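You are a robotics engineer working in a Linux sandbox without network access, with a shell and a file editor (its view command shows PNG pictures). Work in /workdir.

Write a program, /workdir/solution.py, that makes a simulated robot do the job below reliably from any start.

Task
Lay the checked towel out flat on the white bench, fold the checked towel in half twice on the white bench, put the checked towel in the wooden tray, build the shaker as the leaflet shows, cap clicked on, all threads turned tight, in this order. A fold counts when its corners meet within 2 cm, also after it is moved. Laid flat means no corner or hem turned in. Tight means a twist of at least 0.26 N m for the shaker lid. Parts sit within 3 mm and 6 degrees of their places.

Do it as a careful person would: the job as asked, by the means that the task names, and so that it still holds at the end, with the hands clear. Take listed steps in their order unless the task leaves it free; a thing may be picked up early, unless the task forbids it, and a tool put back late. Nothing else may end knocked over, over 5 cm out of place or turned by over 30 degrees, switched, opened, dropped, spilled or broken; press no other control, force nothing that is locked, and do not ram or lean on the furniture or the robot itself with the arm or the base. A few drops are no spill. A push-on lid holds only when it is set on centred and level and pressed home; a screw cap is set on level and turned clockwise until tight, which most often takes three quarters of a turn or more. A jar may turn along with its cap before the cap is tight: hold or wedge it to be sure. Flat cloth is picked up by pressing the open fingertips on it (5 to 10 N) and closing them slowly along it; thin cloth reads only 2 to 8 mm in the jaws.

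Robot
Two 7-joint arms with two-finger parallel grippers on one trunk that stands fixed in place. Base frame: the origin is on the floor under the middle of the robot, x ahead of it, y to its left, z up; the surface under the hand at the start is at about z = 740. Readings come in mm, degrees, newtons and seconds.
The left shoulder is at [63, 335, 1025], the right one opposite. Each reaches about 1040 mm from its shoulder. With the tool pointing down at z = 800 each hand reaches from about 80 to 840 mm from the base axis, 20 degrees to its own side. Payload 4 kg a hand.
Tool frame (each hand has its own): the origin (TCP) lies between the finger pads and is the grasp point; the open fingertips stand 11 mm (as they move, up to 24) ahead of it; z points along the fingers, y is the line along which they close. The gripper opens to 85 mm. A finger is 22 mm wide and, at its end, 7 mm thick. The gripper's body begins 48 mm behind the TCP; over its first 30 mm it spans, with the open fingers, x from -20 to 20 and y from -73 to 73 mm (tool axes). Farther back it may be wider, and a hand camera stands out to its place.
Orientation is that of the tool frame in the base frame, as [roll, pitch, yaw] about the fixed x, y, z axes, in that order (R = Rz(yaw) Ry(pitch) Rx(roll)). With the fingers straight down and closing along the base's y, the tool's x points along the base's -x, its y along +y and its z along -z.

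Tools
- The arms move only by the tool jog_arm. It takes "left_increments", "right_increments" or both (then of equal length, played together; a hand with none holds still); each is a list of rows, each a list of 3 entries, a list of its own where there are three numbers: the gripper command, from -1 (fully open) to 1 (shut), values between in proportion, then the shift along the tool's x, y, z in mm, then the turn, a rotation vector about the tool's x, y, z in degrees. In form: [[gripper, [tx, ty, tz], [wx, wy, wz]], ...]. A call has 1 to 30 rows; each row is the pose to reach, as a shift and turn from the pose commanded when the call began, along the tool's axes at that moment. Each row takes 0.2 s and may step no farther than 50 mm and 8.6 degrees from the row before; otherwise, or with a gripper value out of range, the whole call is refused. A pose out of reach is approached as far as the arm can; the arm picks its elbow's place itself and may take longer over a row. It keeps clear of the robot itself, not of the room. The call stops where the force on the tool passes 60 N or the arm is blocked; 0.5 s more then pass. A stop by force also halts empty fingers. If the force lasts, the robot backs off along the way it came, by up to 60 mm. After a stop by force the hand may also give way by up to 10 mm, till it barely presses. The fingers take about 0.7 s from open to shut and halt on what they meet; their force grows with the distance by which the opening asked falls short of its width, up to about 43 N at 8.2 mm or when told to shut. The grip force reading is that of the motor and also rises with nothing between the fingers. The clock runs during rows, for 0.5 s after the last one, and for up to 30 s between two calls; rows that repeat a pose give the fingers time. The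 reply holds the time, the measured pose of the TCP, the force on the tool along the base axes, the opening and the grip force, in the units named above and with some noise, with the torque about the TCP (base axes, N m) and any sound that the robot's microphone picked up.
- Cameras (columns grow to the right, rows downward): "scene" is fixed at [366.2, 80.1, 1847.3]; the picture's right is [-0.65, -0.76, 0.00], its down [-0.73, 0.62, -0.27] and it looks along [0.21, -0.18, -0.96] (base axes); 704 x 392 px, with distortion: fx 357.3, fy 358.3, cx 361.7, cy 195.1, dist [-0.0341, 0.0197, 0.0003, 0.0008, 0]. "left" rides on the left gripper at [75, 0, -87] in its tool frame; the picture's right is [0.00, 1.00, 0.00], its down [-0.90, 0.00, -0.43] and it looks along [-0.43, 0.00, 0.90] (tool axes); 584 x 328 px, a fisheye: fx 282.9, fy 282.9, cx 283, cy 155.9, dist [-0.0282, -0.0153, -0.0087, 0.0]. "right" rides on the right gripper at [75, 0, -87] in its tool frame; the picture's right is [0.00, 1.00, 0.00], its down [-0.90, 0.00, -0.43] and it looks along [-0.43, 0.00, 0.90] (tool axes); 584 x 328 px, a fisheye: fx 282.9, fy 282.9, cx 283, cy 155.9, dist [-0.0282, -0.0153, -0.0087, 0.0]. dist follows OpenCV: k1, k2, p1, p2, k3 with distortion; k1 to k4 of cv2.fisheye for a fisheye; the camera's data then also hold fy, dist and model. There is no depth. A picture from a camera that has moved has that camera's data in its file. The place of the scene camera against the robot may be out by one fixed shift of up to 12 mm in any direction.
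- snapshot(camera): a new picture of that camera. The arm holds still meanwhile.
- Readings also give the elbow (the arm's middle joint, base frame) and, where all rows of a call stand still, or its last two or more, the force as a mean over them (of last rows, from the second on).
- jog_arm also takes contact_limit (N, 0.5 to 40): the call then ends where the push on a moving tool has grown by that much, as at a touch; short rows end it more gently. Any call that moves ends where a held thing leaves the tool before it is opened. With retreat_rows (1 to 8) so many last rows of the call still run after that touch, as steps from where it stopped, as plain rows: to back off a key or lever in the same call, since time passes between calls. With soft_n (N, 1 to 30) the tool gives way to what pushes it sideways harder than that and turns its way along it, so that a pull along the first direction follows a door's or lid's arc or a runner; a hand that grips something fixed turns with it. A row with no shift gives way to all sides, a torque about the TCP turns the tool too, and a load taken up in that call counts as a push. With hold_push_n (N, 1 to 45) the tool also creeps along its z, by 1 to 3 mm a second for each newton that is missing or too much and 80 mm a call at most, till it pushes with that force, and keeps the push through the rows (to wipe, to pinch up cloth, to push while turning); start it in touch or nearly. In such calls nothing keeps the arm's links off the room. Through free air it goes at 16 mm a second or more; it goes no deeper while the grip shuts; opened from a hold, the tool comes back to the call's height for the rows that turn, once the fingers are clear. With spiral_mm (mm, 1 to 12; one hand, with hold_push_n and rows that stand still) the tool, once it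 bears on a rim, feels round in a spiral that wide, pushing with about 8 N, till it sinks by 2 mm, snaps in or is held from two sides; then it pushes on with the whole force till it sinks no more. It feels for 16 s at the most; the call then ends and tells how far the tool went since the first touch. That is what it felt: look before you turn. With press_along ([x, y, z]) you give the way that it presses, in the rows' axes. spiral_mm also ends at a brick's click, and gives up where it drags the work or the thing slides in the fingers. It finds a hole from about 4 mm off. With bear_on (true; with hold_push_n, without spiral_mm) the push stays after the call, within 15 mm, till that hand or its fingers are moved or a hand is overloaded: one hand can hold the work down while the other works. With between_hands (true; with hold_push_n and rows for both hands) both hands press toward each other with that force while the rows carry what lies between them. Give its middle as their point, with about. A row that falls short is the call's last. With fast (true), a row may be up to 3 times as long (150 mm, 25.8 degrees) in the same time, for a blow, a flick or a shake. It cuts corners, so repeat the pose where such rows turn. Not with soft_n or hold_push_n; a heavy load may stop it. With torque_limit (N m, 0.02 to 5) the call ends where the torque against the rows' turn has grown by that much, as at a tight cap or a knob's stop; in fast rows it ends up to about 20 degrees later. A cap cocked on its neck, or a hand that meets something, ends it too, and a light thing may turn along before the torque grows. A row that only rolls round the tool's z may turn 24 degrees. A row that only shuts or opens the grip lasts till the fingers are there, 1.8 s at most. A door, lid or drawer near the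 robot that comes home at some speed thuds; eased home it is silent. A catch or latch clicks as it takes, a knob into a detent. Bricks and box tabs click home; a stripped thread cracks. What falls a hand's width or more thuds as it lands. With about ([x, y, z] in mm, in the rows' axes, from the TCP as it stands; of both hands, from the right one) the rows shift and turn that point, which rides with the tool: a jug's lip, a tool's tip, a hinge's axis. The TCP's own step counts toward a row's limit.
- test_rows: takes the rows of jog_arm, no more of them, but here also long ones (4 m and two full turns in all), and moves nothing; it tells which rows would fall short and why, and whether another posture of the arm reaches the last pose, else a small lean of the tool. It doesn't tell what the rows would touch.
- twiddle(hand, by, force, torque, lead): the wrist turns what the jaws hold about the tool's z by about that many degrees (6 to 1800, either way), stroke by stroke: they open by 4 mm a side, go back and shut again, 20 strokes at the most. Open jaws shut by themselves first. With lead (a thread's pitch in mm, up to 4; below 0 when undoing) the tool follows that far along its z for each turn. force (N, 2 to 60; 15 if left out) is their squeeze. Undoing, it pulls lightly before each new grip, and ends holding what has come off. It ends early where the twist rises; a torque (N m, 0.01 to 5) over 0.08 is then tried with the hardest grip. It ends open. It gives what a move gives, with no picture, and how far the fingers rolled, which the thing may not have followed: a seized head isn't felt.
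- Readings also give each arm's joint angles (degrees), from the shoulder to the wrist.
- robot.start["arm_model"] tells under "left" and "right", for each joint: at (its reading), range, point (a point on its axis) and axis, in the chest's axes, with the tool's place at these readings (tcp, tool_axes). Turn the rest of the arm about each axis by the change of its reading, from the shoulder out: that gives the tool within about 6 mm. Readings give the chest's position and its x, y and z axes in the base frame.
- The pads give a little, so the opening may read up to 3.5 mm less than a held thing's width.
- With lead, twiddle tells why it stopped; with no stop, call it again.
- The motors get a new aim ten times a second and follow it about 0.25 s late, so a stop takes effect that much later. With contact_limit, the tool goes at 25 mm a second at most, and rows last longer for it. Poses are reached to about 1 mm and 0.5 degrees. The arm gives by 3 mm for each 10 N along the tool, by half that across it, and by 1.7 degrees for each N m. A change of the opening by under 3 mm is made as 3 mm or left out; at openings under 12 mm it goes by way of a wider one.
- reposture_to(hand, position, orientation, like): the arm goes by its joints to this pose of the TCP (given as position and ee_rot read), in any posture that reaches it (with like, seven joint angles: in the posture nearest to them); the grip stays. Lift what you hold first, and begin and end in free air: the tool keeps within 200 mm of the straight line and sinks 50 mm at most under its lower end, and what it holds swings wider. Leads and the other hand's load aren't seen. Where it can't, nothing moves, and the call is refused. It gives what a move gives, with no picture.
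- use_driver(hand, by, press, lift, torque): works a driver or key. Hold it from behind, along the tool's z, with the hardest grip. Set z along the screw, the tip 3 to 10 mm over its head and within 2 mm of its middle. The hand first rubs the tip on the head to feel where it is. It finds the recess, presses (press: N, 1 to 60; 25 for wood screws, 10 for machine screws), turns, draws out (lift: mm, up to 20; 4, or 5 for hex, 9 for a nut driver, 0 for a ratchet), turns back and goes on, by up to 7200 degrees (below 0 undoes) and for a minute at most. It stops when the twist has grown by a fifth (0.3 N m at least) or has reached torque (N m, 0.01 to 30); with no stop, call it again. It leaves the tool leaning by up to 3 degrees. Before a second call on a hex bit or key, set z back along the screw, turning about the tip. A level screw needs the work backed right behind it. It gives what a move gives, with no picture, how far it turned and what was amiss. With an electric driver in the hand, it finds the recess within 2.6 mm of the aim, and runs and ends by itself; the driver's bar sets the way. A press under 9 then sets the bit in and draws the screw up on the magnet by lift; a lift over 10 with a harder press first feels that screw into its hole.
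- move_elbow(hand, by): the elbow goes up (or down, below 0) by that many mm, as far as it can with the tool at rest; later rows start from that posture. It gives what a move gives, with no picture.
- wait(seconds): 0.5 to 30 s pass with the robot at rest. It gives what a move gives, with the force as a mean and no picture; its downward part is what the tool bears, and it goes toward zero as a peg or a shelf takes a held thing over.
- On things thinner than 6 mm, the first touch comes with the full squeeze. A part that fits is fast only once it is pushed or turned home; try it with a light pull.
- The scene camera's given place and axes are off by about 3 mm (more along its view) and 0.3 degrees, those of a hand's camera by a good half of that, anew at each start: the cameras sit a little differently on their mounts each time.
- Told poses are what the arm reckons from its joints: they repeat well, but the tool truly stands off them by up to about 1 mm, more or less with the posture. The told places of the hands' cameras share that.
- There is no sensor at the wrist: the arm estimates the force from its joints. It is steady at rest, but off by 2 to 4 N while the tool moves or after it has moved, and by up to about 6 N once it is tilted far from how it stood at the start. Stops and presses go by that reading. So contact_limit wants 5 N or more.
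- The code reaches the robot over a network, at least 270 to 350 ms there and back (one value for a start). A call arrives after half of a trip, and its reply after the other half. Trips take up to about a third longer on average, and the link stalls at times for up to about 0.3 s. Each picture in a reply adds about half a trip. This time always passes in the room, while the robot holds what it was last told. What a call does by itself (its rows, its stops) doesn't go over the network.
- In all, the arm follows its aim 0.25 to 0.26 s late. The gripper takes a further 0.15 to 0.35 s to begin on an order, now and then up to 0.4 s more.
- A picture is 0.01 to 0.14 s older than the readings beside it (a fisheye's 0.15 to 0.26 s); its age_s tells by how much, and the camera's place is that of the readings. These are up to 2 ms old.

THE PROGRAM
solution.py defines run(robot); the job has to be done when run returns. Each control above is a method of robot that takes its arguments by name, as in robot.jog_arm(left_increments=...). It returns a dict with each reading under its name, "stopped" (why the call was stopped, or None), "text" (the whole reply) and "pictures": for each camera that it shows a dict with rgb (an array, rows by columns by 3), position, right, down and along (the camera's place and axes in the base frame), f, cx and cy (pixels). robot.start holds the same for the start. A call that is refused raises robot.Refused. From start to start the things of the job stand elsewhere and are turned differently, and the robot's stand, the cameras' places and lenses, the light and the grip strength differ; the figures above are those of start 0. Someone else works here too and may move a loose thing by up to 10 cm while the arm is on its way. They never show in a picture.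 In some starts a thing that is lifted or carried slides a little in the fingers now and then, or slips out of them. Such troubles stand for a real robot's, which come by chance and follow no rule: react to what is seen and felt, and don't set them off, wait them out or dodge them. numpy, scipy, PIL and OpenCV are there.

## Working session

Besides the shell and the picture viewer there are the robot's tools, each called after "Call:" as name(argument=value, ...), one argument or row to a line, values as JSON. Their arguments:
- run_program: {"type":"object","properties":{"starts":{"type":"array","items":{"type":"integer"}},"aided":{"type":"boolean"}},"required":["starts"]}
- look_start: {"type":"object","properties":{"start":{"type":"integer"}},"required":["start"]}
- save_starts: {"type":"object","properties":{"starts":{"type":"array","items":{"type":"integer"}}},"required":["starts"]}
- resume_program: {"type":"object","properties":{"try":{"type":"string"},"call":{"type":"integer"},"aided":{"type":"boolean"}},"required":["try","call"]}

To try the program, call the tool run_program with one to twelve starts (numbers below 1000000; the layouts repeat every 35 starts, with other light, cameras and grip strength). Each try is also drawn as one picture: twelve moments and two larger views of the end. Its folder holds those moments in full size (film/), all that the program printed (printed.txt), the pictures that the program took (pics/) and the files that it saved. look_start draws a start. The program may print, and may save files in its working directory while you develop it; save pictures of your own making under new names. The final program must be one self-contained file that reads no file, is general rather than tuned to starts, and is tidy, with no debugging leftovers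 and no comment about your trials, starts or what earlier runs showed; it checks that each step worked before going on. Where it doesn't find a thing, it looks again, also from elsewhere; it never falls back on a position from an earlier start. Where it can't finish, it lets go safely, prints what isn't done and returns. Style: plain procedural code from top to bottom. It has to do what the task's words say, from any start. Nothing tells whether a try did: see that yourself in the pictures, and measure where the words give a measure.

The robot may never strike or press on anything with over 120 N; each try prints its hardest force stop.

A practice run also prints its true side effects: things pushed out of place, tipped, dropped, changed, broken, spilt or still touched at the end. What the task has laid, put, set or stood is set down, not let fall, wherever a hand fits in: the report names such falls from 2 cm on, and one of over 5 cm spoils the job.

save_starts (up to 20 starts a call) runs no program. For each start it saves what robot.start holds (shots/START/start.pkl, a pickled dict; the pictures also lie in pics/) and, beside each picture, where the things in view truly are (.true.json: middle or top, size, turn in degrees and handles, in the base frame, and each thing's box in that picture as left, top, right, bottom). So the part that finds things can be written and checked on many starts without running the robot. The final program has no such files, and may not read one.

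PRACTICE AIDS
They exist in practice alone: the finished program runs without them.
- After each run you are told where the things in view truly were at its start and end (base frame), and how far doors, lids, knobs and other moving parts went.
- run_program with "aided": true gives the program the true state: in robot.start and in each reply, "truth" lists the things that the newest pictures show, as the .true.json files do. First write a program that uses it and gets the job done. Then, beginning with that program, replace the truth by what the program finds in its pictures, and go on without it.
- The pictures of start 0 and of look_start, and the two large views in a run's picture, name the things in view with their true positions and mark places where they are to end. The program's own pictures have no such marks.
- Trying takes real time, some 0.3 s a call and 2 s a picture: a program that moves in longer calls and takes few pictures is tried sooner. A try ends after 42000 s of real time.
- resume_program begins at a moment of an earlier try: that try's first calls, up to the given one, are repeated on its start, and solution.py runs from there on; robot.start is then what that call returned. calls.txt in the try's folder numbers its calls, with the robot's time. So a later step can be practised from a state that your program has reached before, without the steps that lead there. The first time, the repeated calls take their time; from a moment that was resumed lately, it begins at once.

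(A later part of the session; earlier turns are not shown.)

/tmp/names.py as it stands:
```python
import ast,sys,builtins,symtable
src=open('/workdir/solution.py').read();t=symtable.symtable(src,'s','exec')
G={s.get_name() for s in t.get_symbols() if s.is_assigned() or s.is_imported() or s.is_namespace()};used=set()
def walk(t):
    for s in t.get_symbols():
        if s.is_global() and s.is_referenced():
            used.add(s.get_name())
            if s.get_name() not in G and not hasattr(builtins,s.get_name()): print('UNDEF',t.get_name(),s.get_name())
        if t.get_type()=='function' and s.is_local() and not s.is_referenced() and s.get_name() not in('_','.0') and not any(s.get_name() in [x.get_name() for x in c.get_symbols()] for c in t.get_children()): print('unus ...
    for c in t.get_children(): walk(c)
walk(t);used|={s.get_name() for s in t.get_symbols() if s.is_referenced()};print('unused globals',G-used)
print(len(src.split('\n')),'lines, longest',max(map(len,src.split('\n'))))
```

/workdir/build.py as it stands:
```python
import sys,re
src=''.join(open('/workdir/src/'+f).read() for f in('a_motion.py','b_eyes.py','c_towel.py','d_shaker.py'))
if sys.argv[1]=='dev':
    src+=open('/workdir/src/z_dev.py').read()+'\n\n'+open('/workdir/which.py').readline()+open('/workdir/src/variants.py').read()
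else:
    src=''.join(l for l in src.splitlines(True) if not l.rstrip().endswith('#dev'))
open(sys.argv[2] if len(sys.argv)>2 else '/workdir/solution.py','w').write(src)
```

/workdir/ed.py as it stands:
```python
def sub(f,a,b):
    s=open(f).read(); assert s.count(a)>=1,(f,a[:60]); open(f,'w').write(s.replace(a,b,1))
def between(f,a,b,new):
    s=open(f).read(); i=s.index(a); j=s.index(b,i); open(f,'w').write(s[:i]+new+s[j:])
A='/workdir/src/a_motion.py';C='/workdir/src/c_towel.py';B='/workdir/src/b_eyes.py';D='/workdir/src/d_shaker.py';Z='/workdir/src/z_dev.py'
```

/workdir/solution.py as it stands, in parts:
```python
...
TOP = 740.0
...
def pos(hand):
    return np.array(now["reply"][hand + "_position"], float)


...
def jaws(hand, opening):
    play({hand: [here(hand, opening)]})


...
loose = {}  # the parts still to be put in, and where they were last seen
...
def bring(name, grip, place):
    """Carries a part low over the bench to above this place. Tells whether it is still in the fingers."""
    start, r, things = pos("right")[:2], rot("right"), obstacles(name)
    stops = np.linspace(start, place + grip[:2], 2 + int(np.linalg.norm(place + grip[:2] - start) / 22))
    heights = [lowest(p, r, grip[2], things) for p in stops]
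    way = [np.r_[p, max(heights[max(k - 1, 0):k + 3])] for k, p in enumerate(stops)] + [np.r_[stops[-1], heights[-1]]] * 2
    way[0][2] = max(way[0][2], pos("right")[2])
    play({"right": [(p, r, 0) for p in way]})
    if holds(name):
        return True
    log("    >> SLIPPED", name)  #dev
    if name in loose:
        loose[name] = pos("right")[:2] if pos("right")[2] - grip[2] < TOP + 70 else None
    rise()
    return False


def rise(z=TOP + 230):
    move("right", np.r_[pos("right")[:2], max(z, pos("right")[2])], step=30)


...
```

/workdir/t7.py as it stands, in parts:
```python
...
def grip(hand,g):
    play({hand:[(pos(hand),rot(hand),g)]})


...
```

View /workdir/runs/063_start1188/film.png

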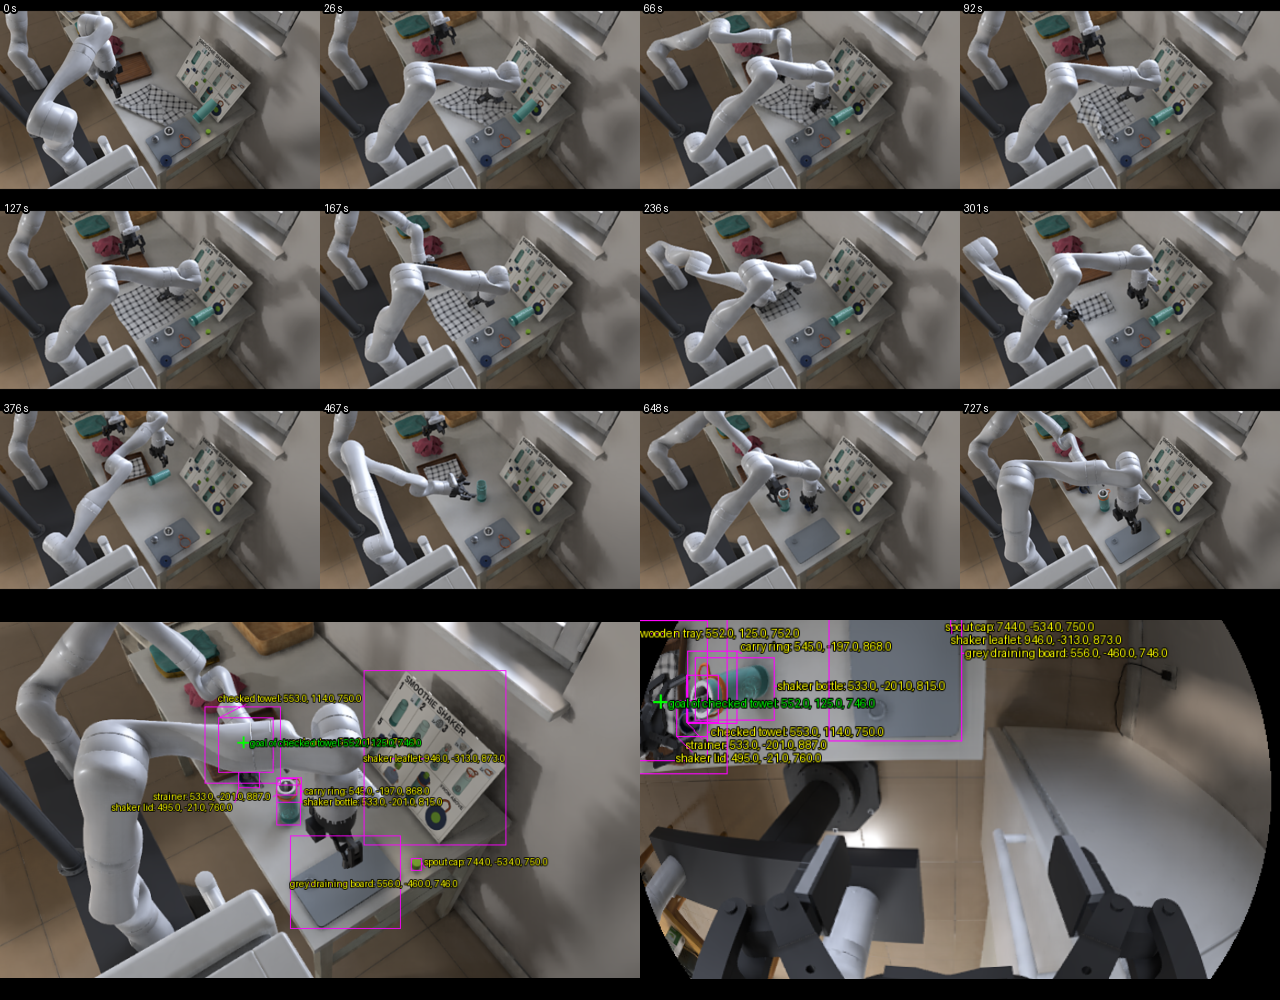

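```bash
cd /workdir && grep -v "#dev" src/d_shaker.py | sed -n '440,600p'; sed -n 165,251p src/a_motion.py; grep -h "SLIPPED" -B1 -A3 runs/0[3-6]*/log.txt | grep -v "AT \|TW \|LF \|TR " | cut -c1-250 | head -150
```

```text
def clicked():
    return bool(re.search("snap|click", now["heard"]))


def press_cap(place):
    """Presses on the cap with the shut fingertips, by steps up to 54 N, and gives way to what pushes them aside."""
    for _ in range(2):
        move("right", np.r_[place, TOP + 220], step=15)
    jaws("right", 0)
    sink("right", TOP + 192)
    step = -6 * UP
    for _ in range(8):
        play({"right": [here("right", 0, step * s) for s in (0.35, 0.7, 1, 1, 1)]})
        step = (0.12, 0.12, 0.28) * (now["reply"]["right_force"] - 54 * UP)
        if clicked():
            break
    move("right", pos("right") + 40 * UP, step=5)


def click_on(name, grip):
    now["heard"] = ""
    if not seat(name, grip):
        return False
    place = (pos("right") - grip)[:2]
    bear({"right": [here("right", 0)] * 10}, 45, press_along=downward("right"))
    jaws("right", 40)
    for _ in range(3):
        if not clicked():
            press_cap(place)
    if not clicked():
        raise Trouble("the cap was not heard to click")
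    return True


def true_up_camera():
    """The strainer in the bottle's mouth is at a known place: where the camera sees it tells the camera's own error."""
    fly(np.r_[follow_bottle(), TOP + 300])
    place, score = spot(snap("right"), "strainer", scene["work"], 15, TOP + SEATS["strainer"][0])
    if score >= 1 and np.linalg.norm(place - scene["work"]) < 6:
        scene["bias"] = place - scene["work"]


def build_shaker():
    stand_bottle()
    fit("ball", drop_in)
    fit("strainer", set_on)
    true_up_camera()
    fit("ring", set_on)
    fit("lid", screw_on)
    fit("cap", click_on)
    release_bottle()


# ---------------------------------------------------------------- the job

def spread_towel():
    pics = find_scene()
    if make_room(pics) | nudge_tray() | nudge_leaflet():
        pics = look_down(scene["middle"])
        scene["foot"] = leaflet_foot(pics, scene["middle"][1], scene["edge"] + 385, scene["edge"] + 560)
    lay_flat(pics)


def let_go_safely():
    """Lowers what the hands hold till it is borne, opens them and draws them back."""
    holding = [hand for hand in HANDS if now[hand] == 0 and gap(hand) > 0.4 and not (hand == "left" and scene.get("held"))]
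    hanging = [hand for hand in holding if gap(hand) < 7 and pos(hand)[2] > TOP + 170]
    try:
        if hanging:
            ahead = max(0, scene["edge"] + 250 - min(pos(hand)[0] for hand in hanging))
            glide({hand: here(hand, 0, (ahead, 0, 0)) for hand in hanging})
        for hand in holding:
            move(hand, pos(hand) - UP * max(0, tip(hand)[2] - TOP - 15), step=5, contact_limit=8)
    except (Trouble, now["robot"].Refused):
        print("What the hands hold could not be lowered all the way.")
    for hand in reversed(HANDS):
        try:
            jaws(hand, min(85, gap(hand) + 25))
            move(hand, pos(hand) - 70 * rot(hand)[:, 2] + 30 * UP, step=20)
        except (Trouble, now["robot"].Refused):
            print(f"The {hand} hand could not be drawn back.")


def run(robot):
    for memory in (now, aim, scene, loose):
        memory.clear()
    now.update(robot=robot, reply=robot.start, heard="", left=85, right=85)
    scene.update(bias=np.zeros(2))
    loose.update(dict.fromkeys(PARTS))
    steps = [("laying the towel flat", spread_towel), ("the first fold", fold_across), ("the second fold", fold_along),
             ("putting the towel in the tray", put_in_tray), ("building the shaker", build_shaker)]
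    for k, (_, step) in enumerate(steps):
        try:
            step()
        except (Trouble, robot.Refused) as trouble:
            let_go_safely()
            print(f"Stopped: {trouble}. Not done: {', '.join(name for name, _ in steps[k:])}.")
            return
    print("The towel lies folded in the tray and the shaker is built.")
def here(hand, opening, shift=(0, 0, 0)):
    return pos(hand) + shift, rot(hand), opening


def call(control, **arguments):
    """Runs one of the robot's controls, and gives the reason why it stopped, or an empty text."""
    now["reply"] = reply = getattr(now["robot"], control)(**arguments)
    log_reply(control, arguments, reply)  #dev
    now["heard"] += "".join(re.findall(r"heard:.*", reply["text"]))
    stopped = reply["stopped"] or ""
    if "blocked" in stopped or "passed its limit" in stopped:
        raise Trouble("an arm met something on its way")
    return stopped


def rows_to(hand, path):
    p0, r0 = pos(hand), rot(hand)
    return [[float(np.clip(1 - opening / 42.5, -1, 1)), (r0.T @ (p - p0)).tolist(), turn_vector(r0.T @ r).tolist()]
            for p, r, opening in path]


def play(paths, **options):
    """Takes one hand or both through lists of (position, orientation, opening). Gives the reason for a stop."""
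    fine = {hand: [here(hand, 0)] for hand in paths}
    for poses in zip(*paths.values()):
        count = max(len(line(*fine[hand][-1][:2], *pose, 48)) for hand, pose in zip(paths, poses))
        for hand, pose in zip(paths, poses):
            fine[hand] += line(*fine[hand][-1][:2], *pose, 48, count)
    stopped = call("jog_arm", **{hand + "_increments": rows_to(hand, path[1:31]) for hand, path in fine.items()}, **options)
    now.update({hand: path[:31][-1][2] for hand, path in fine.items()})
    done = int(re.search(r"row (\d+)|$", stopped)[1] or 30)
    still_held = "left the tool" in stopped and all(gap(hand) > 0.4 for hand in paths)
    rest = {hand: path[done + 1:] for hand, path in fine.items() if path[done + 1:]}
    if stopped and not still_held:
        return stopped
    return play(rest, **options) if rest else ""


def move(hand, p, r=None, opening=None, step=45, **options):
    r, opening = rot(hand) if r is None else r, now[hand] if opening is None else opening
    return play({hand: line(pos(hand), rot(hand), np.array(p, float), r, opening, step)}, **options)


def glide(goals):
    """Straight ways for one hand or both, ending together."""
    play({hand: [goal] for hand, goal in goals.items()})


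def swing(hand, p, r, like=None):
    """Goes to a pose by the joints, and ends near these joint angles, or else with the elbow up."""
    p = np.array(p, float)
    try:
        call("reposture_to", hand=hand, position=p.tolist(), like=like or upright_posture(hand, p, r).tolist(),
             orientation=Rotation.from_matrix(r).as_euler("xyz", degrees=True).tolist())
    except now["robot"].Refused:
        log("    >> REFUSED swing", hand, p.round())  #dev
        move(hand, p, r)


def draw_elbow_in():
    """A right elbow that stands outward may be close to furniture: the whole arm turns inward before it does anything else."""
    elbow, angles = now["reply"]["right_elbow"] - SHOULDER["right"], now["reply"]["right_joint angles"]
    if elbow[1] < -15:
        by = min(35, 5 - bearing(elbow))
        about = turn(UP * by)
        swing("right", SHOULDER["right"] + about @ (pos("right") - SHOULDER["right"]), about @ rot("right"), [angles[0] + by, *angles[1:]])
    if angles[1] < 0:
        call("move_elbow", hand="right", by=120)


def jaws(hand, opening):
    play({hand: [here(hand, opening)]})


def sink(hand, z, limit=6):
    """Goes gently down to this height. Tells whether it touched something on the way."""
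    return "changed by" in move(hand, np.r_[pos(hand)[:2], z], step=2.5, contact_limit=limit)


def bear(paths, newtons, **options):
    """Presses with this force over and above what the hands read in free air."""
    idle = np.mean([now["reply"][hand + "_force"][2] for hand in paths])
    return play(paths, hold_push_n=float(np.clip(newtons + idle, max(4, newtons - 3), min(45, newtons + 8))), **options)


def downward(hand):
    return (-rot(hand)[2]).tolist()
184 t 446.9 r [641.3, -318.6, 782.7] [180, 0, 0] F [-0.5, -0.5, 2.6] gap 0.0 31.9 q [4, 52, 6, 75, -5, 53, 2] el [392, -311, 1283] set_down/bring 
    >> SLIPPED lid
185 t 449.2 r [640.8, -319.3, 970.6] [180, 0, 0] F [-1.8, -2.0, 1.4] gap 0.0 32.0 q [4, 40, 6, 62, -4, 78, 1] el [333, -316, 1345] bring/rise 
186 t 450.8 r [641.3, -318.3, 929.4] [180, 0, 0] F [-1.1, -2.0, 2.3] gap 85.2 0.1 q [4, 42, 6, 66, -4, 72, 2] el [342, -316, 1337] locate/fly 
187 snap right 85.2 close lid
--
134 t 315.5 r [690.4, -258.9, 782.8] [180, 0, 0] F [0.7, 0.3, -0.4] gap 0.0 31.3 q [9, 58, 6, 60, -5, 61, -3] el [416, -281, 1244] set_down/bring 
    >> SLIPPED lid
135 t 317.9 r [690.2, -260.0, 971.0] [180, 0, 0] F [-0.3, 0.8, -0.7] gap 0.0 31.4 q [8, 49, 6, 44, -4, 87, -4] el [377, -289, 1298] bring/rise 
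136 t 319.4 r [690.5, -258.6, 928.7] [180, 0, 0] F [0.1, 0.7, -0.5] gap 85.1 0.0 q [8, 51, 6, 49, -4, 81, -4] el [383, -287, 1291] locate/fly 
137 snap right 85.1 close lid
--
217 t 606.4 r [689.1, -215.5, 782.4] [178, -2, 12] F [0.4, 0.0, 0.5] gap 0.0 35.2 q [11, 58, -1, 62, 3, 58, 0] el [410, -270, 1250] set_down/bring 
    >> SLIPPED lid
218 t 608.7 r [688.6, -215.1, 970.8] [178, -2, 12] F [2.4, 0.8, 0.6] gap 0.0 35.7 q [11, 48, -1, 46, 2, 83, 1] el [369, -277, 1306] bring/rise 
219 t 610.4 r [689.3, -215.0, 929.7] [180, 0, 0] F [0.1, 0.9, -1.2] gap 85.2 0.1 q [11, 51, 1, 47, -1, 81, -10] el [384, -274, 1287] locate/fly 
220 snap right 85.2 close lid
--
181 t 459.7 r [685.9, -210.0, 807.9] [180, 1, 0] F [-0.8, 0.9, 0.9] gap 0.0 32.5 q [12, 58, 2, 57, -2, 66, -9] el [410, -264, 1250] set_down/bring stopped in row 10 (right hand): the held thing left the tool; the commanded pose is now the measured on
    >> SLIPPED ring
182 t 461.7 r [685.8, -209.7, 970.1] [180, 1, 0] F [0.7, 0.8, 0.3] gap 0.0 33.4 q [12, 51, 2, 41, -2, 89, -10] el [381, -270, 1290] bring/rise 
183 t 463.2 r [685.9, -209.9, 930.3] [-180, 0, 0] F [-0.5, 0.6, 0.2] gap 85.1 0.2 q [12, 51, 2, 48, -2, 81, -10] el [382, -270, 1289] locate/fly 
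184 snap right 85.1 close ring
--
184 t 630.2 r [691.7, -245.9, 786.0] [180, 0, 8] F [0.2, -1.8, 4.9] gap 9.1 19.6 q [7, 59, -1, 59, 2, 62, -1] el [418, -291, 1242] set_down/bring 
    >> SLIPPED lid
185 t 632.4 r [690.8, -244.8, 967.2] [180, 0, 8] F [-1.7, -1.6, -0.5] gap 9.1 19.5 q [7, 50, -1, 42, 2, 88, 0] el [383, -294, 1292] bring/rise 
186 t 634.1 r [692.6, -246.2, 929.9] [180, 0, 0] F [-0.9, -1.4, -1.4] gap 84.7 0.2 q [7, 51, 0, 48, 0, 81, -8] el [385, -293, 1289] locate/fly 
    !! heard: thud
--
125 t 299.6 r [579.4, -196.0, 947.5] [180, 0, 0] F [-0.5, 0.1, 0.0] gap 0.0 22.9 q [16, 35, 3, 76, -2, 69, -13] el [295, -269, 1368] fit/bring 
    >> SLIPPED lid
126 t 300.7 r [579.3, -196.1, 969.9] [180, 0, 0] F [0.2, 0.5, 0.6] gap 0.0 22.4 q [16, 34, 3, 73, -2, 73, -13] el [289, -270, 1373] bring/rise 
127 t 303.0 r [540.7, -416.3, 1010.4] [-180, 0, 0] F [-1.0, 0.7, 0.4] gap 0.0 23.0 q [-10, 26, 1, 79, 0, 75, 11] el [242, -367, 1402] fly/swing 
128 t 304.5 r [542.1, -415.5, 1009.4] [180, 0, 0] F [-0.8, -0.3, 0.3] gap 84.7 0.1 q [-10, 26, 1, 79, 0, 75, 10] el [243, -367, 1402] survey/fly 
--
237 t 608.6 r [668.6, -206.4, 790.5] [180, 0, 0] F [-0.5, 0.5, 2.0] gap 0.0 0.1 q [12, 56, 2, 64, -2, 60, -10] el [404, -261, 1258] set_down/bring stopped in row 6 (right hand): the held thing left the tool; the commanded pose is now the measured one
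    >> SLIPPED cap
238 t 610.6 r [668.3, -206.2, 971.0] [180, 0, 0] F [0.2, -0.8, -0.2] gap 0.0 24.3 q [12, 47, 2, 49, -1, 84, -11] el [362, -271, 1312] bring/rise 
239 t 612.0 r [667.7, -206.5, 930.2] [180, 0, 0] F [-1.5, -2.1, 2.1] gap 85.0 0.0 q [12, 48, 2, 54, -1, 78, -11] el [368, -269, 1305] locate/fly 
240 snap right 85.0 close cap
--
210 t 473.1 r [692.1, -194.3, 786.2] [-180, 0, 0] F [0.1, -0.6, 2.1] gap 0.0 28.9 q [13, 60, 2, 57, -2, 63, -11] el [415, -255, 1237] set_down/bring stopped in row 14 (right hand): the held thing left the tool; the commanded pose is now the measured 
    >> SLIPPED lid
211 t 474.2 r [692.1, -193.9, 819.9] [-180, 0, 0] F [0.2, -1.4, -0.3] gap 0.0 31.4 q [13, 57, 2, 56, -2, 66, -11] el [406, -257, 1252] bring/rise stopped in row 2 (right hand): the held thing left the tool; the commanded pose is now the measured one
212 t 476.4 r [692.1, -194.0, 928.8] [180, 0, 0] F [0.4, -0.2, 1.4] gap 85.1 0.2 q [13, 53, 2, 45, -2, 82, -12] el [388, -261, 1279] locate/fly 
213 snap right 85.1 close lid
--
    !! heard: thud, thud
    >> SLIPPED lid
216 t 678.1 r [687.1, -244.2, 965.8] [-180, 2, -171] F [-0.7, 0.5, -1.0] gap 18.7 43.5 q [-7, 53, -43, 47, 34, 87, 165] el [392, -375, 1279] bring/rise 
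217 t 687.8 r [688.5, -243.6, 970.2] [-180, 0, 0] F [-0.5, 0.5, 0.7] gap 18.7 43.9 q [7, 50, -2, 44, 1, 86, -8] el [378, -296, 1298] fly/swing 
218 t 689.5 r [688.5, -243.3, 929.7] [180, 0, 0] F [-1.0, 0.9, -0.2] gap 85.3 0.0 q [7, 51, -2, 49, 2, 80, -8] el [383, -295, 1292] locate/fly 
--
251 t 958.4 r [689.1, -244.4, 869.7] [174, 0, 140] F [-0.4, 1.2, 0.4] gap 0.0 33.3 q [-9, 54, -33, 62, 24, 66, 120] el [394, -389, 1274] set_down/bring 
    >> SLIPPED lid
252 t 960.0 r [688.5, -243.6, 970.0] [174, -1, 140] F [-0.5, 1.1, -1.1] gap 0.0 33.3 q [-8, 50, -35, 51, 22, 80, 122] el [374, -379, 1300] bring/rise 
253 t 966.9 r [488.8, -368.6, 1009.9] [180, 0, 0] F [0.1, 2.1, 0.3] gap 0.0 34.6 q [-6, 19, -1, 91, 1, 71, 5] el [193, -350, 1424] fly/swing 
254 t 968.5 r [488.6, -369.0, 1009.7] [-180, 0, 0] F [-1.0, 0.7, 1.2] gap 85.3 0.0 q [-6, 19, -1, 91, 0, 71, 5] el [193, -351, 1424] survey/fly 
--
    !! heard: thud
    >> SLIPPED lid
220 t 527.6 r [607.8, -212.9, 970.4] [180, 0, 0] F [-0.8, -0.1, 1.1] gap 0.0 32.3 q [15, 37, 6, 68, -3, 75, -10] el [308, -268, 1359] bring/rise 
221 t 530.1 r [442.3, -367.7, 1010.2] [-180, 0, 0] F [-0.4, 0.0, 1.2] gap 0.0 31.7 q [-5, 12, 1, 99, 0, 68, 6] el [150, -344, 1436] fly/swing 
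222 t 531.6 r [441.4, -367.3, 1009.5] [-180, 0, 0] F [0.1, 0.6, 1.1] gap 85.1 0.2 q [-5, 13, 1, 99, 0, 68, 6] el [151, -344, 1435] survey/fly 
--
202 t 497.0 r [579.8, -202.7, 943.9] [-180, 0, 60] F [-1.0, -2.4, -2.6] gap 0.0 32.5 q [11, 35, -4, 76, 2, 68, 44] el [299, -287, 1368] fit/bring 
    >> SLIPPED ring
203 t 498.0 r [579.5, -203.0, 969.3] [-180, 0, 60] F [-0.2, -1.6, -2.7] gap 0.0 31.8 q [11, 34, -4, 74, 2, 72, 45] el [292, -289, 1374] bring/rise 
204 t 500.9 r [542.0, -422.9, 1010.3] [-180, 0, 0] F [-0.1, 0.1, -1.7] gap 0.0 32.5 q [-11, 26, 1, 79, -1, 75, 12] el [242, -370, 1402] fly/swing 
205 t 502.6 r [542.9, -422.2, 1010.3] [180, 0, 0] F [-2.9, -1.0, -0.4] gap 85.2 0.0 q [-10, 26, 1, 78, 0, 75, 11] el [244, -369, 1401] survey/fly 
--
204 t 472.0 r [689.9, -297.6, 784.7] [-180, 0, 0] F [-3.2, 0.9, 1.1] gap 0.0 21.0 q [4, 58, 3, 61, -3, 61, -1] el [416, -309, 1248] set_down/bring 
    >> SLIPPED lid
205 t 474.2 r [689.4, -297.7, 970.0] [-180, 0, 0] F [-0.3, -0.4, -1.6] gap 0.0 21.3 q [4, 49, 4, 45, -3, 86, -2] el [376, -313, 1302] bring/rise 
206 t 475.8 r [690.2, -297.8, 929.8] [180, 0, 0] F [-2.4, 1.2, 0.8] gap 85.2 0.1 q [4, 50, 4, 50, -3, 80, -1] el [381, -312, 1296] locate/fly 
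207 snap right 85.2 close lid
--
206 t 475.7 r [579.3, -100.2, 944.2] [180, 0, 0] F [0.3, -1.3, 1.4] gap 0.0 23.0 q [25, 40, 3, 68, -1, 73, -23] el [306, -219, 1348] fit/bring 
    >> SLIPPED ring
207 t 476.7 r [579.4, -99.8, 969.7] [180, 0, 0] F [0.5, 0.7, -0.2] gap 0.0 23.1 q [26, 39, 3, 65, -1, 77, -23] el [300, -222, 1353] bring/rise 
208 t 478.9 r [541.9, -320.8, 1010.2] [180, 0, 0] F [0.4, 1.9, 0.3] gap 0.0 23.5 q [2, 25, 2, 81, -1, 74, 0] el [239, -329, 1405] fly/swing 
209 t 480.5 r [542.0, -319.4, 1010.3] [180, 0, 0] F [0.5, 2.0, 0.3] gap 84.7 0.0 q [2, 25, 2, 80, -1, 74, 0] el [240, -328, 1405] survey/fly 
--
177 t 414.7 r [579.9, -100.6, 879.1] [180, 0, 0] F [0.3, 0.0, 3.7] gap 51.9 33.5 q [23, 43, -2, 74, 1, 63, -24] el [328, -223, 1331] shift_bottle/bring 
    >> SLIPPED bottle
178 t 416.3 r [580.7, -100.4, 969.4] [-180, 0, 0] F [0.7, 1.6, 0.0] gap 51.9 33.5 q [23, 39, -2, 64, 1, 77, -24] el [306, -233, 1352] bring/rise 
179 t 418.0 r [580.8, -100.3, 969.9] [-180, 0, 0] F [-0.1, 1.5, 1.7] gap 85.2 0.0 q [23, 39, -2, 64, 1, 77, -24] el [306, -233, 1352] shift_bottle/jaws 
180 t 419.1 r [580.6, -101.0, 989.7] [-180, 0, 0] F [1.5, 0.9, -0.4] gap 85.2 0.1 q [23, 38, -2, 62, 1, 80, -24] el [302, -234, 1355] shift_bottle/rise 
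--
257 t 608.8 r [561.2, -260.3, 848.9] [-180, 0, 0] F [0.5, 0.1, 0.1] gap 0.0 1.5 q [9, 38, 2, 91, -2, 51, -6] el [318, -296, 1356] fit/bring stopped in row 9 (right hand): the held thing left the tool; the commanded pose is now the measured one
    >> SLIPPED ring
258 t 610.6 r [560.7, -260.2, 970.4] [-180, 0, 0] F [1.3, 0.7, 0.4] gap 0.0 27.3 q [9, 30, 2, 81, -1, 69, -7] el [268, -303, 1390] bring/rise 
259 t 612.1 r [542.6, -320.4, 1009.8] [180, 0, 0] F [2.2, 0.7, -0.2] gap 85.2 0.0 q [3, 25, 3, 80, -1, 74, 0] el [240, -326, 1405] survey/fly 
260 snap right 85.2 survey
--
217 t 515.3 r [642.2, -291.7, 780.1] [-180, 0, 0] F [0.8, -0.6, -1.4] gap 9.2 24.7 q [5, 53, 2, 75, -2, 53, -2] el [394, -308, 1280] set_down/bring 
    >> SLIPPED ring
218 t 517.6 r [641.8, -291.7, 971.1] [-180, 0, 0] F [1.8, -1.6, -1.0] gap 9.2 24.6 q [5, 41, 2, 60, -1, 79, -3] el [335, -313, 1343] bring/rise 
219 t 519.3 r [642.1, -291.7, 929.1] [180, 0, 0] F [2.5, 0.1, -1.4] gap 85.3 0.1 q [5, 42, 2, 66, -1, 72, -3] el [343, -312, 1336] locate/fly 
    !! heard: thud
--
145 t 336.0 r [531.8, -99.4, 878.9] [180, 0, 0] F [1.8, 1.3, -1.5] gap 0.0 20.8 q [26, 38, 0, 84, 0, 58, -27] el [295, -220, 1356] shift_bottle/bring 
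    >> SLIPPED bottle
146 t 337.8 r [531.6, -99.7, 970.3] [180, 0, 0] F [-0.7, 2.5, 0.0] gap 0.0 21.2 q [26, 33, 0, 76, 0, 72, -26] el [266, -235, 1379] bring/rise 
147 t 339.9 r [531.7, -99.6, 970.5] [180, 0, 0] F [-0.8, 2.5, 0.3] gap 85.1 0.0 q [26, 33, 0, 76, 0, 72, -26] el [266, -235, 1379] shift_bottle/jaws 
148 t 340.9 r [531.8, -100.0, 989.4] [180, 0, 0] F [0.8, 0.8, -0.6] gap 85.1 0.0 q [26, 32, 0, 74, 0, 75, -26] el [262, -237, 1382] shift_bottle/rise 
--
243 t 624.6 r [595.2, -239.1, 788.4] [-180, 0, 0] F [1.0, -1.0, 0.3] gap 0.0 30.2 q [12, 48, 5, 85, -5, 48, -5] el [365, -269, 1308] set_down/bring stopped in row 17 (right hand): the held thing left the tool; the commanded pose is now the measured o
    >> SLIPPED cap
244 t 627.1 r [595.0, -238.3, 970.3] [-180, 0, 0] F [1.0, -0.2, 0.6] gap 0.0 29.6 q [13, 35, 6, 72, -4, 74, -7] el [297, -283, 1369] bring/rise 
245 t 628.6 r [595.7, -240.0, 930.0] [180, 0, 0] F [0.1, 0.1, 0.1] gap 84.8 0.1 q [13, 37, 6, 76, -4, 68, -7] el [309, -279, 1360] locate/fly 
246 snap right 84.8 close cap
--
199 t 471.9 r [578.8, -147.4, 943.6] [180, 0, 0] F [-1.1, 0.0, -2.8] gap 0.0 33.0 q [20, 37, 1, 73, 0, 70, -19] el [301, -249, 1360] fit/bring 
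    >> SLIPPED ring
200 t 473.0 r [578.4, -147.7, 969.9] [180, 0, 0] F [-0.2, -0.3, -3.7] gap 0.0 33.4 q [20, 36, 1, 70, 0, 74, -19] el [294, -251, 1365] bring/rise 
201 t 475.5 r [540.7, -367.7, 1010.2] [180, 0, 0] F [0.7, -0.1, -3.0] gap 0.0 33.3 q [-4, 25, 1, 81, 0, 74, 5] el [238, -348, 1405] fly/swing 
202 t 477.1 r [541.3, -368.0, 1010.3] [180, 0, 0] F [0.6, 0.1, -2.6] gap 85.2 0.1 q [-4, 25, 1, 80, 0, 74, 5] el [239, -348, 1405] survey/fly 
--
194 t 428.6 r [579.6, -149.7, 944.0] [180, 0, 0] F [1.4, 1.2, -0.7] gap 0.0 31.4 q [20, 37, 2, 73, -1, 70, -18] el [300, -248, 1360] fit/bring 
    >> SLIPPED ring
195 t 429.6 r [579.6, -149.6, 970.4] [180, 0, 0] F [-1.4, 0.8, -0.8] gap 0.0 31.4 q [20, 36, 2, 70, -1, 74, -18] el [293, -250, 1366] bring/rise 
196 t 432.6 r [539.8, -369.6, 1010.0] [180, 0, 0] F [0.5, 2.2, -1.3] gap 0.0 31.6 q [-4, 25, 1, 81, 0, 74, 5] el [238, -348, 1406] fly/swing 
197 t 434.1 r [539.7, -371.3, 1009.5] [-180, 0, 0] F [0.1, 2.5, -0.9] gap 85.2 0.1 q [-4, 25, 1, 80, -1, 74, 6] el [240, -349, 1405] survey/fly 
--
223 t 490.3 r [690.8, -245.2, 785.6] [-180, 0, 0] F [1.4, -0.2, 0.2] gap 0.0 30.7 q [9, 58, 3, 60, -3, 61, -6] el [415, -279, 1245] set_down/bring 
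    >> SLIPPED lid
224 t 492.6 r [690.4, -245.3, 969.3] [180, 0, 0] F [0.3, 1.1, -1.7] gap 0.0 31.7 q [9, 50, 4, 44, -3, 86, -6] el [377, -286, 1298] bring/rise 
225 t 494.2 r [690.6, -245.2, 929.2] [180, 0, 0] F [1.2, 1.3, -2.8] gap 85.2 0.0 q [9, 51, 4, 48, -3, 82, -6] el [385, -285, 1288] locate/fly 
226 snap right 85.2 close lid
--
144 t 330.2 r [588.3, -54.3, 900.8] [-180, -2, -1] F [2.7, -7.1, 27.9] gap 5.2 38.0 q [28, 44, 0, 67, 1, 66, -29] el [322, -197, 1326] shift_bottle/bring 
    >> SLIPPED bottle
145 t 331.7 r [582.9, -50.0, 948.2] [180, 0, 0] F [0.5, 2.3, -2.7] gap 5.2 37.3 q [28, 43, 0, 61, 0, 76, -29] el [315, -200, 1333] bring/rise 
146 t 333.9 r [582.9, -50.2, 948.2] [180, 0, 0] F [-0.4, 2.4, -1.9] gap 85.2 0.1 q [28, 43, 0, 61, 0, 76, -29] el [315, -200, 1333] shift_bottle/jaws 
147 t 335.1 r [582.9, -50.2, 990.4] [180, 0, 0] F [-1.0, 2.4, -0.6] gap 85.2 0.1 q [28, 42, 0, 56, 0, 82, -29] el [309, -203, 1340] shift_bottle/rise 
--
206 t 495.7 r [580.1, -201.2, 943.2] [-180, 0, 60] F [-0.1, -1.1, -1.0] gap 0.0 29.5 q [11, 36, -4, 76, 2, 69, 45] el [301, -287, 1367] fit/bring 
    >> SLIPPED ring
207 t 496.7 r [580.6, -200.7, 970.2] [-180, 0, 60] F [1.4, -1.0, 2.4] gap 0.0 29.6 q [11, 34, -4, 73, 2, 73, 45] el [294, -288, 1372] bring/rise 
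208 t 499.4 r [538.1, -421.6, 1010.3] [-180, 0, 0] F [0.4, 0.2, -0.2] gap 0.0 29.0 q [-11, 26, 0, 80, 0, 74, 12] el [239, -369, 1404] fly/swing 
209 t 500.9 r [539.3, -421.8, 1009.4] [-180, 0, 0] F [0.0, 1.7, 0.8] gap 84.8 0.1 q [-11, 26, 1, 80, 0, 74, 11] el [240, -369, 1403] survey/fly 
--
277 t 620.7 r [689.0, -294.1, 784.2] [180, 0, 0] F [-0.7, 1.1, -1.4] gap 48.0 1.9 q [5, 58, 3, 62, -3, 61, -1] el [416, -307, 1248] set_down/bring stopped in row 19 (right hand): the held thing left the tool; the commanded pose is now the measured on
    >> SLIPPED lid
278 t 621.9 r [688.8, -294.2, 817.5] [180, 0, 0] F [1.0, 0.8, 0.0] gap 17.6 34.6 q [5, 55, 3, 60, -3, 64, -2] el [405, -307, 1264] bring/rise stopped in row 2 (right hand): the held thing left the tool; the commanded pose is now the measured one
279 t 623.8 r [689.0, -293.9, 970.0] [180, 0, 0] F [0.4, 1.4, -0.9] gap 17.6 34.5 q [4, 49, 4, 45, -2, 86, -2] el [376, -311, 1301] bring/rise 
280 t 625.5 r [688.9, -294.7, 930.2] [-180, 0, 0] F [0.0, 1.6, -0.1] gap 85.2 0.1 q [4, 49, 3, 51, -2, 79, -2] el [379, -311, 1298] locate/fly 
--
```

```bash
cd /workdir && cat > /tmp/e2.py <<'EOF'
import sys; sys.path.insert(0,'/workdir')
from ed import *
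sub(D,'''    """Carries a part low over the bench to above this place. Tells whether it is still in the fingers."""''','''    """Carries a part low over the bench to above this place. Tells whether it got there; one that has slipped is left where it is."""''')
sub(D,'''        loose[name] = pos("right")[:2] if pos("right")[2] - grip[2] < TOP + 70 else None
    rise()
''','''        loose[name] = pos("right")[:2] if pos("right")[2] - grip[2] < TOP + 70 else None
    jaws("right", 85)
    rise()
''')
EOF
python3 /tmp/e2.py && python3 build.py final && python3 /tmp/names.py | grep -v unused; cp solution.py final_064.py; rm -rf /tmp/src064; cp -r src /tmp/src064; diff final_062.py solution.py
```

```text
1745 lines, longest 157
723c723
< def grip_overhang(hand, place, inward, r, opening, way, bite, layers, holds=lambda: True):
---
> def grip_overhang(hand, place, inward, r, opening, way, bite, layers, look=lambda: None, holds=lambda: True):
738a739
>     look()
1011c1012
<     Gives how far from its usual place the left hand holds the corners."""
---
>     Gives how far from their usual place the corners lie in the left hand."""
1025a1027,1032
>     def note_lie():
>         """Looks where the corners lie on the lower finger, going by the second square in from them."""
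>         finger = pos("left") + rot("left") @ [0, 42.5, tip_reach(85)]
>         offsets = np.reshape(dark_checks(snap("left"), TOP + 10), (-1, 2)) - finger[:2] - [61, 57]
>         lie[:] = next((np.clip(offset, -7, 7) for offset in offsets if np.linalg.norm(offset) < 15), (0, 0))
> 
1040,1042c1047,1048
<     shifts = (0, 0), (2, 4), (3, -4), (2, 9), (3, 0)
<     held = next((shift for shift in shifts if grip_overhang("left", corner + shift, -leftward, r, 85, way, 33, 2, both_come_up)), None)
<     if held is None:
---
>     shifts, lie = ((0, 0), (2, 4), (3, -4), (2, 9), (3, 0)), np.zeros(2)
>     if not any(grip_overhang("left", corner + shift, -leftward, r, 85, way, 33, 2, note_lie, both_come_up) for shift in shifts):
1053c1059
<             return held
---
>             return lie
1086c1092
<     held = take_left_side(scene["cells"])
---
>     lie = take_left_side(scene["cells"])
1103a1110
>     ahead, aside = np.interp(edge, (230, 280), (11, 7.5)) - 1.1 * lie[0], 39 + lie @ [0.8, 0.4]
1106c1113
<         flap(near[0] + 7.5 + held[0], near[1] + 39 - held[1] + short, z, far[1] + 32 + short, far_z, roll, roll * 8 / 7, count)
---
>         flap(near[0] + ahead, near[1] + aside + short, z, far[1] + 32 + short, far_z, roll, roll * 8 / 7, count)
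1348c1355
<     """Carries a part low over the bench to above this place. Tells whether it is still in the fingers."""
---
>     """Carries a part low over the bench to above this place. Tells whether it got there; one that has slipped is left where it is."""
1358a1366
>     jaws("right", 85)
1524c1532
<     return np.array([min(x, scene["foot"](y) - 65), y])
---
>     return np.array([min(max(x, 640), scene["foot"](y) - 80), y])
```

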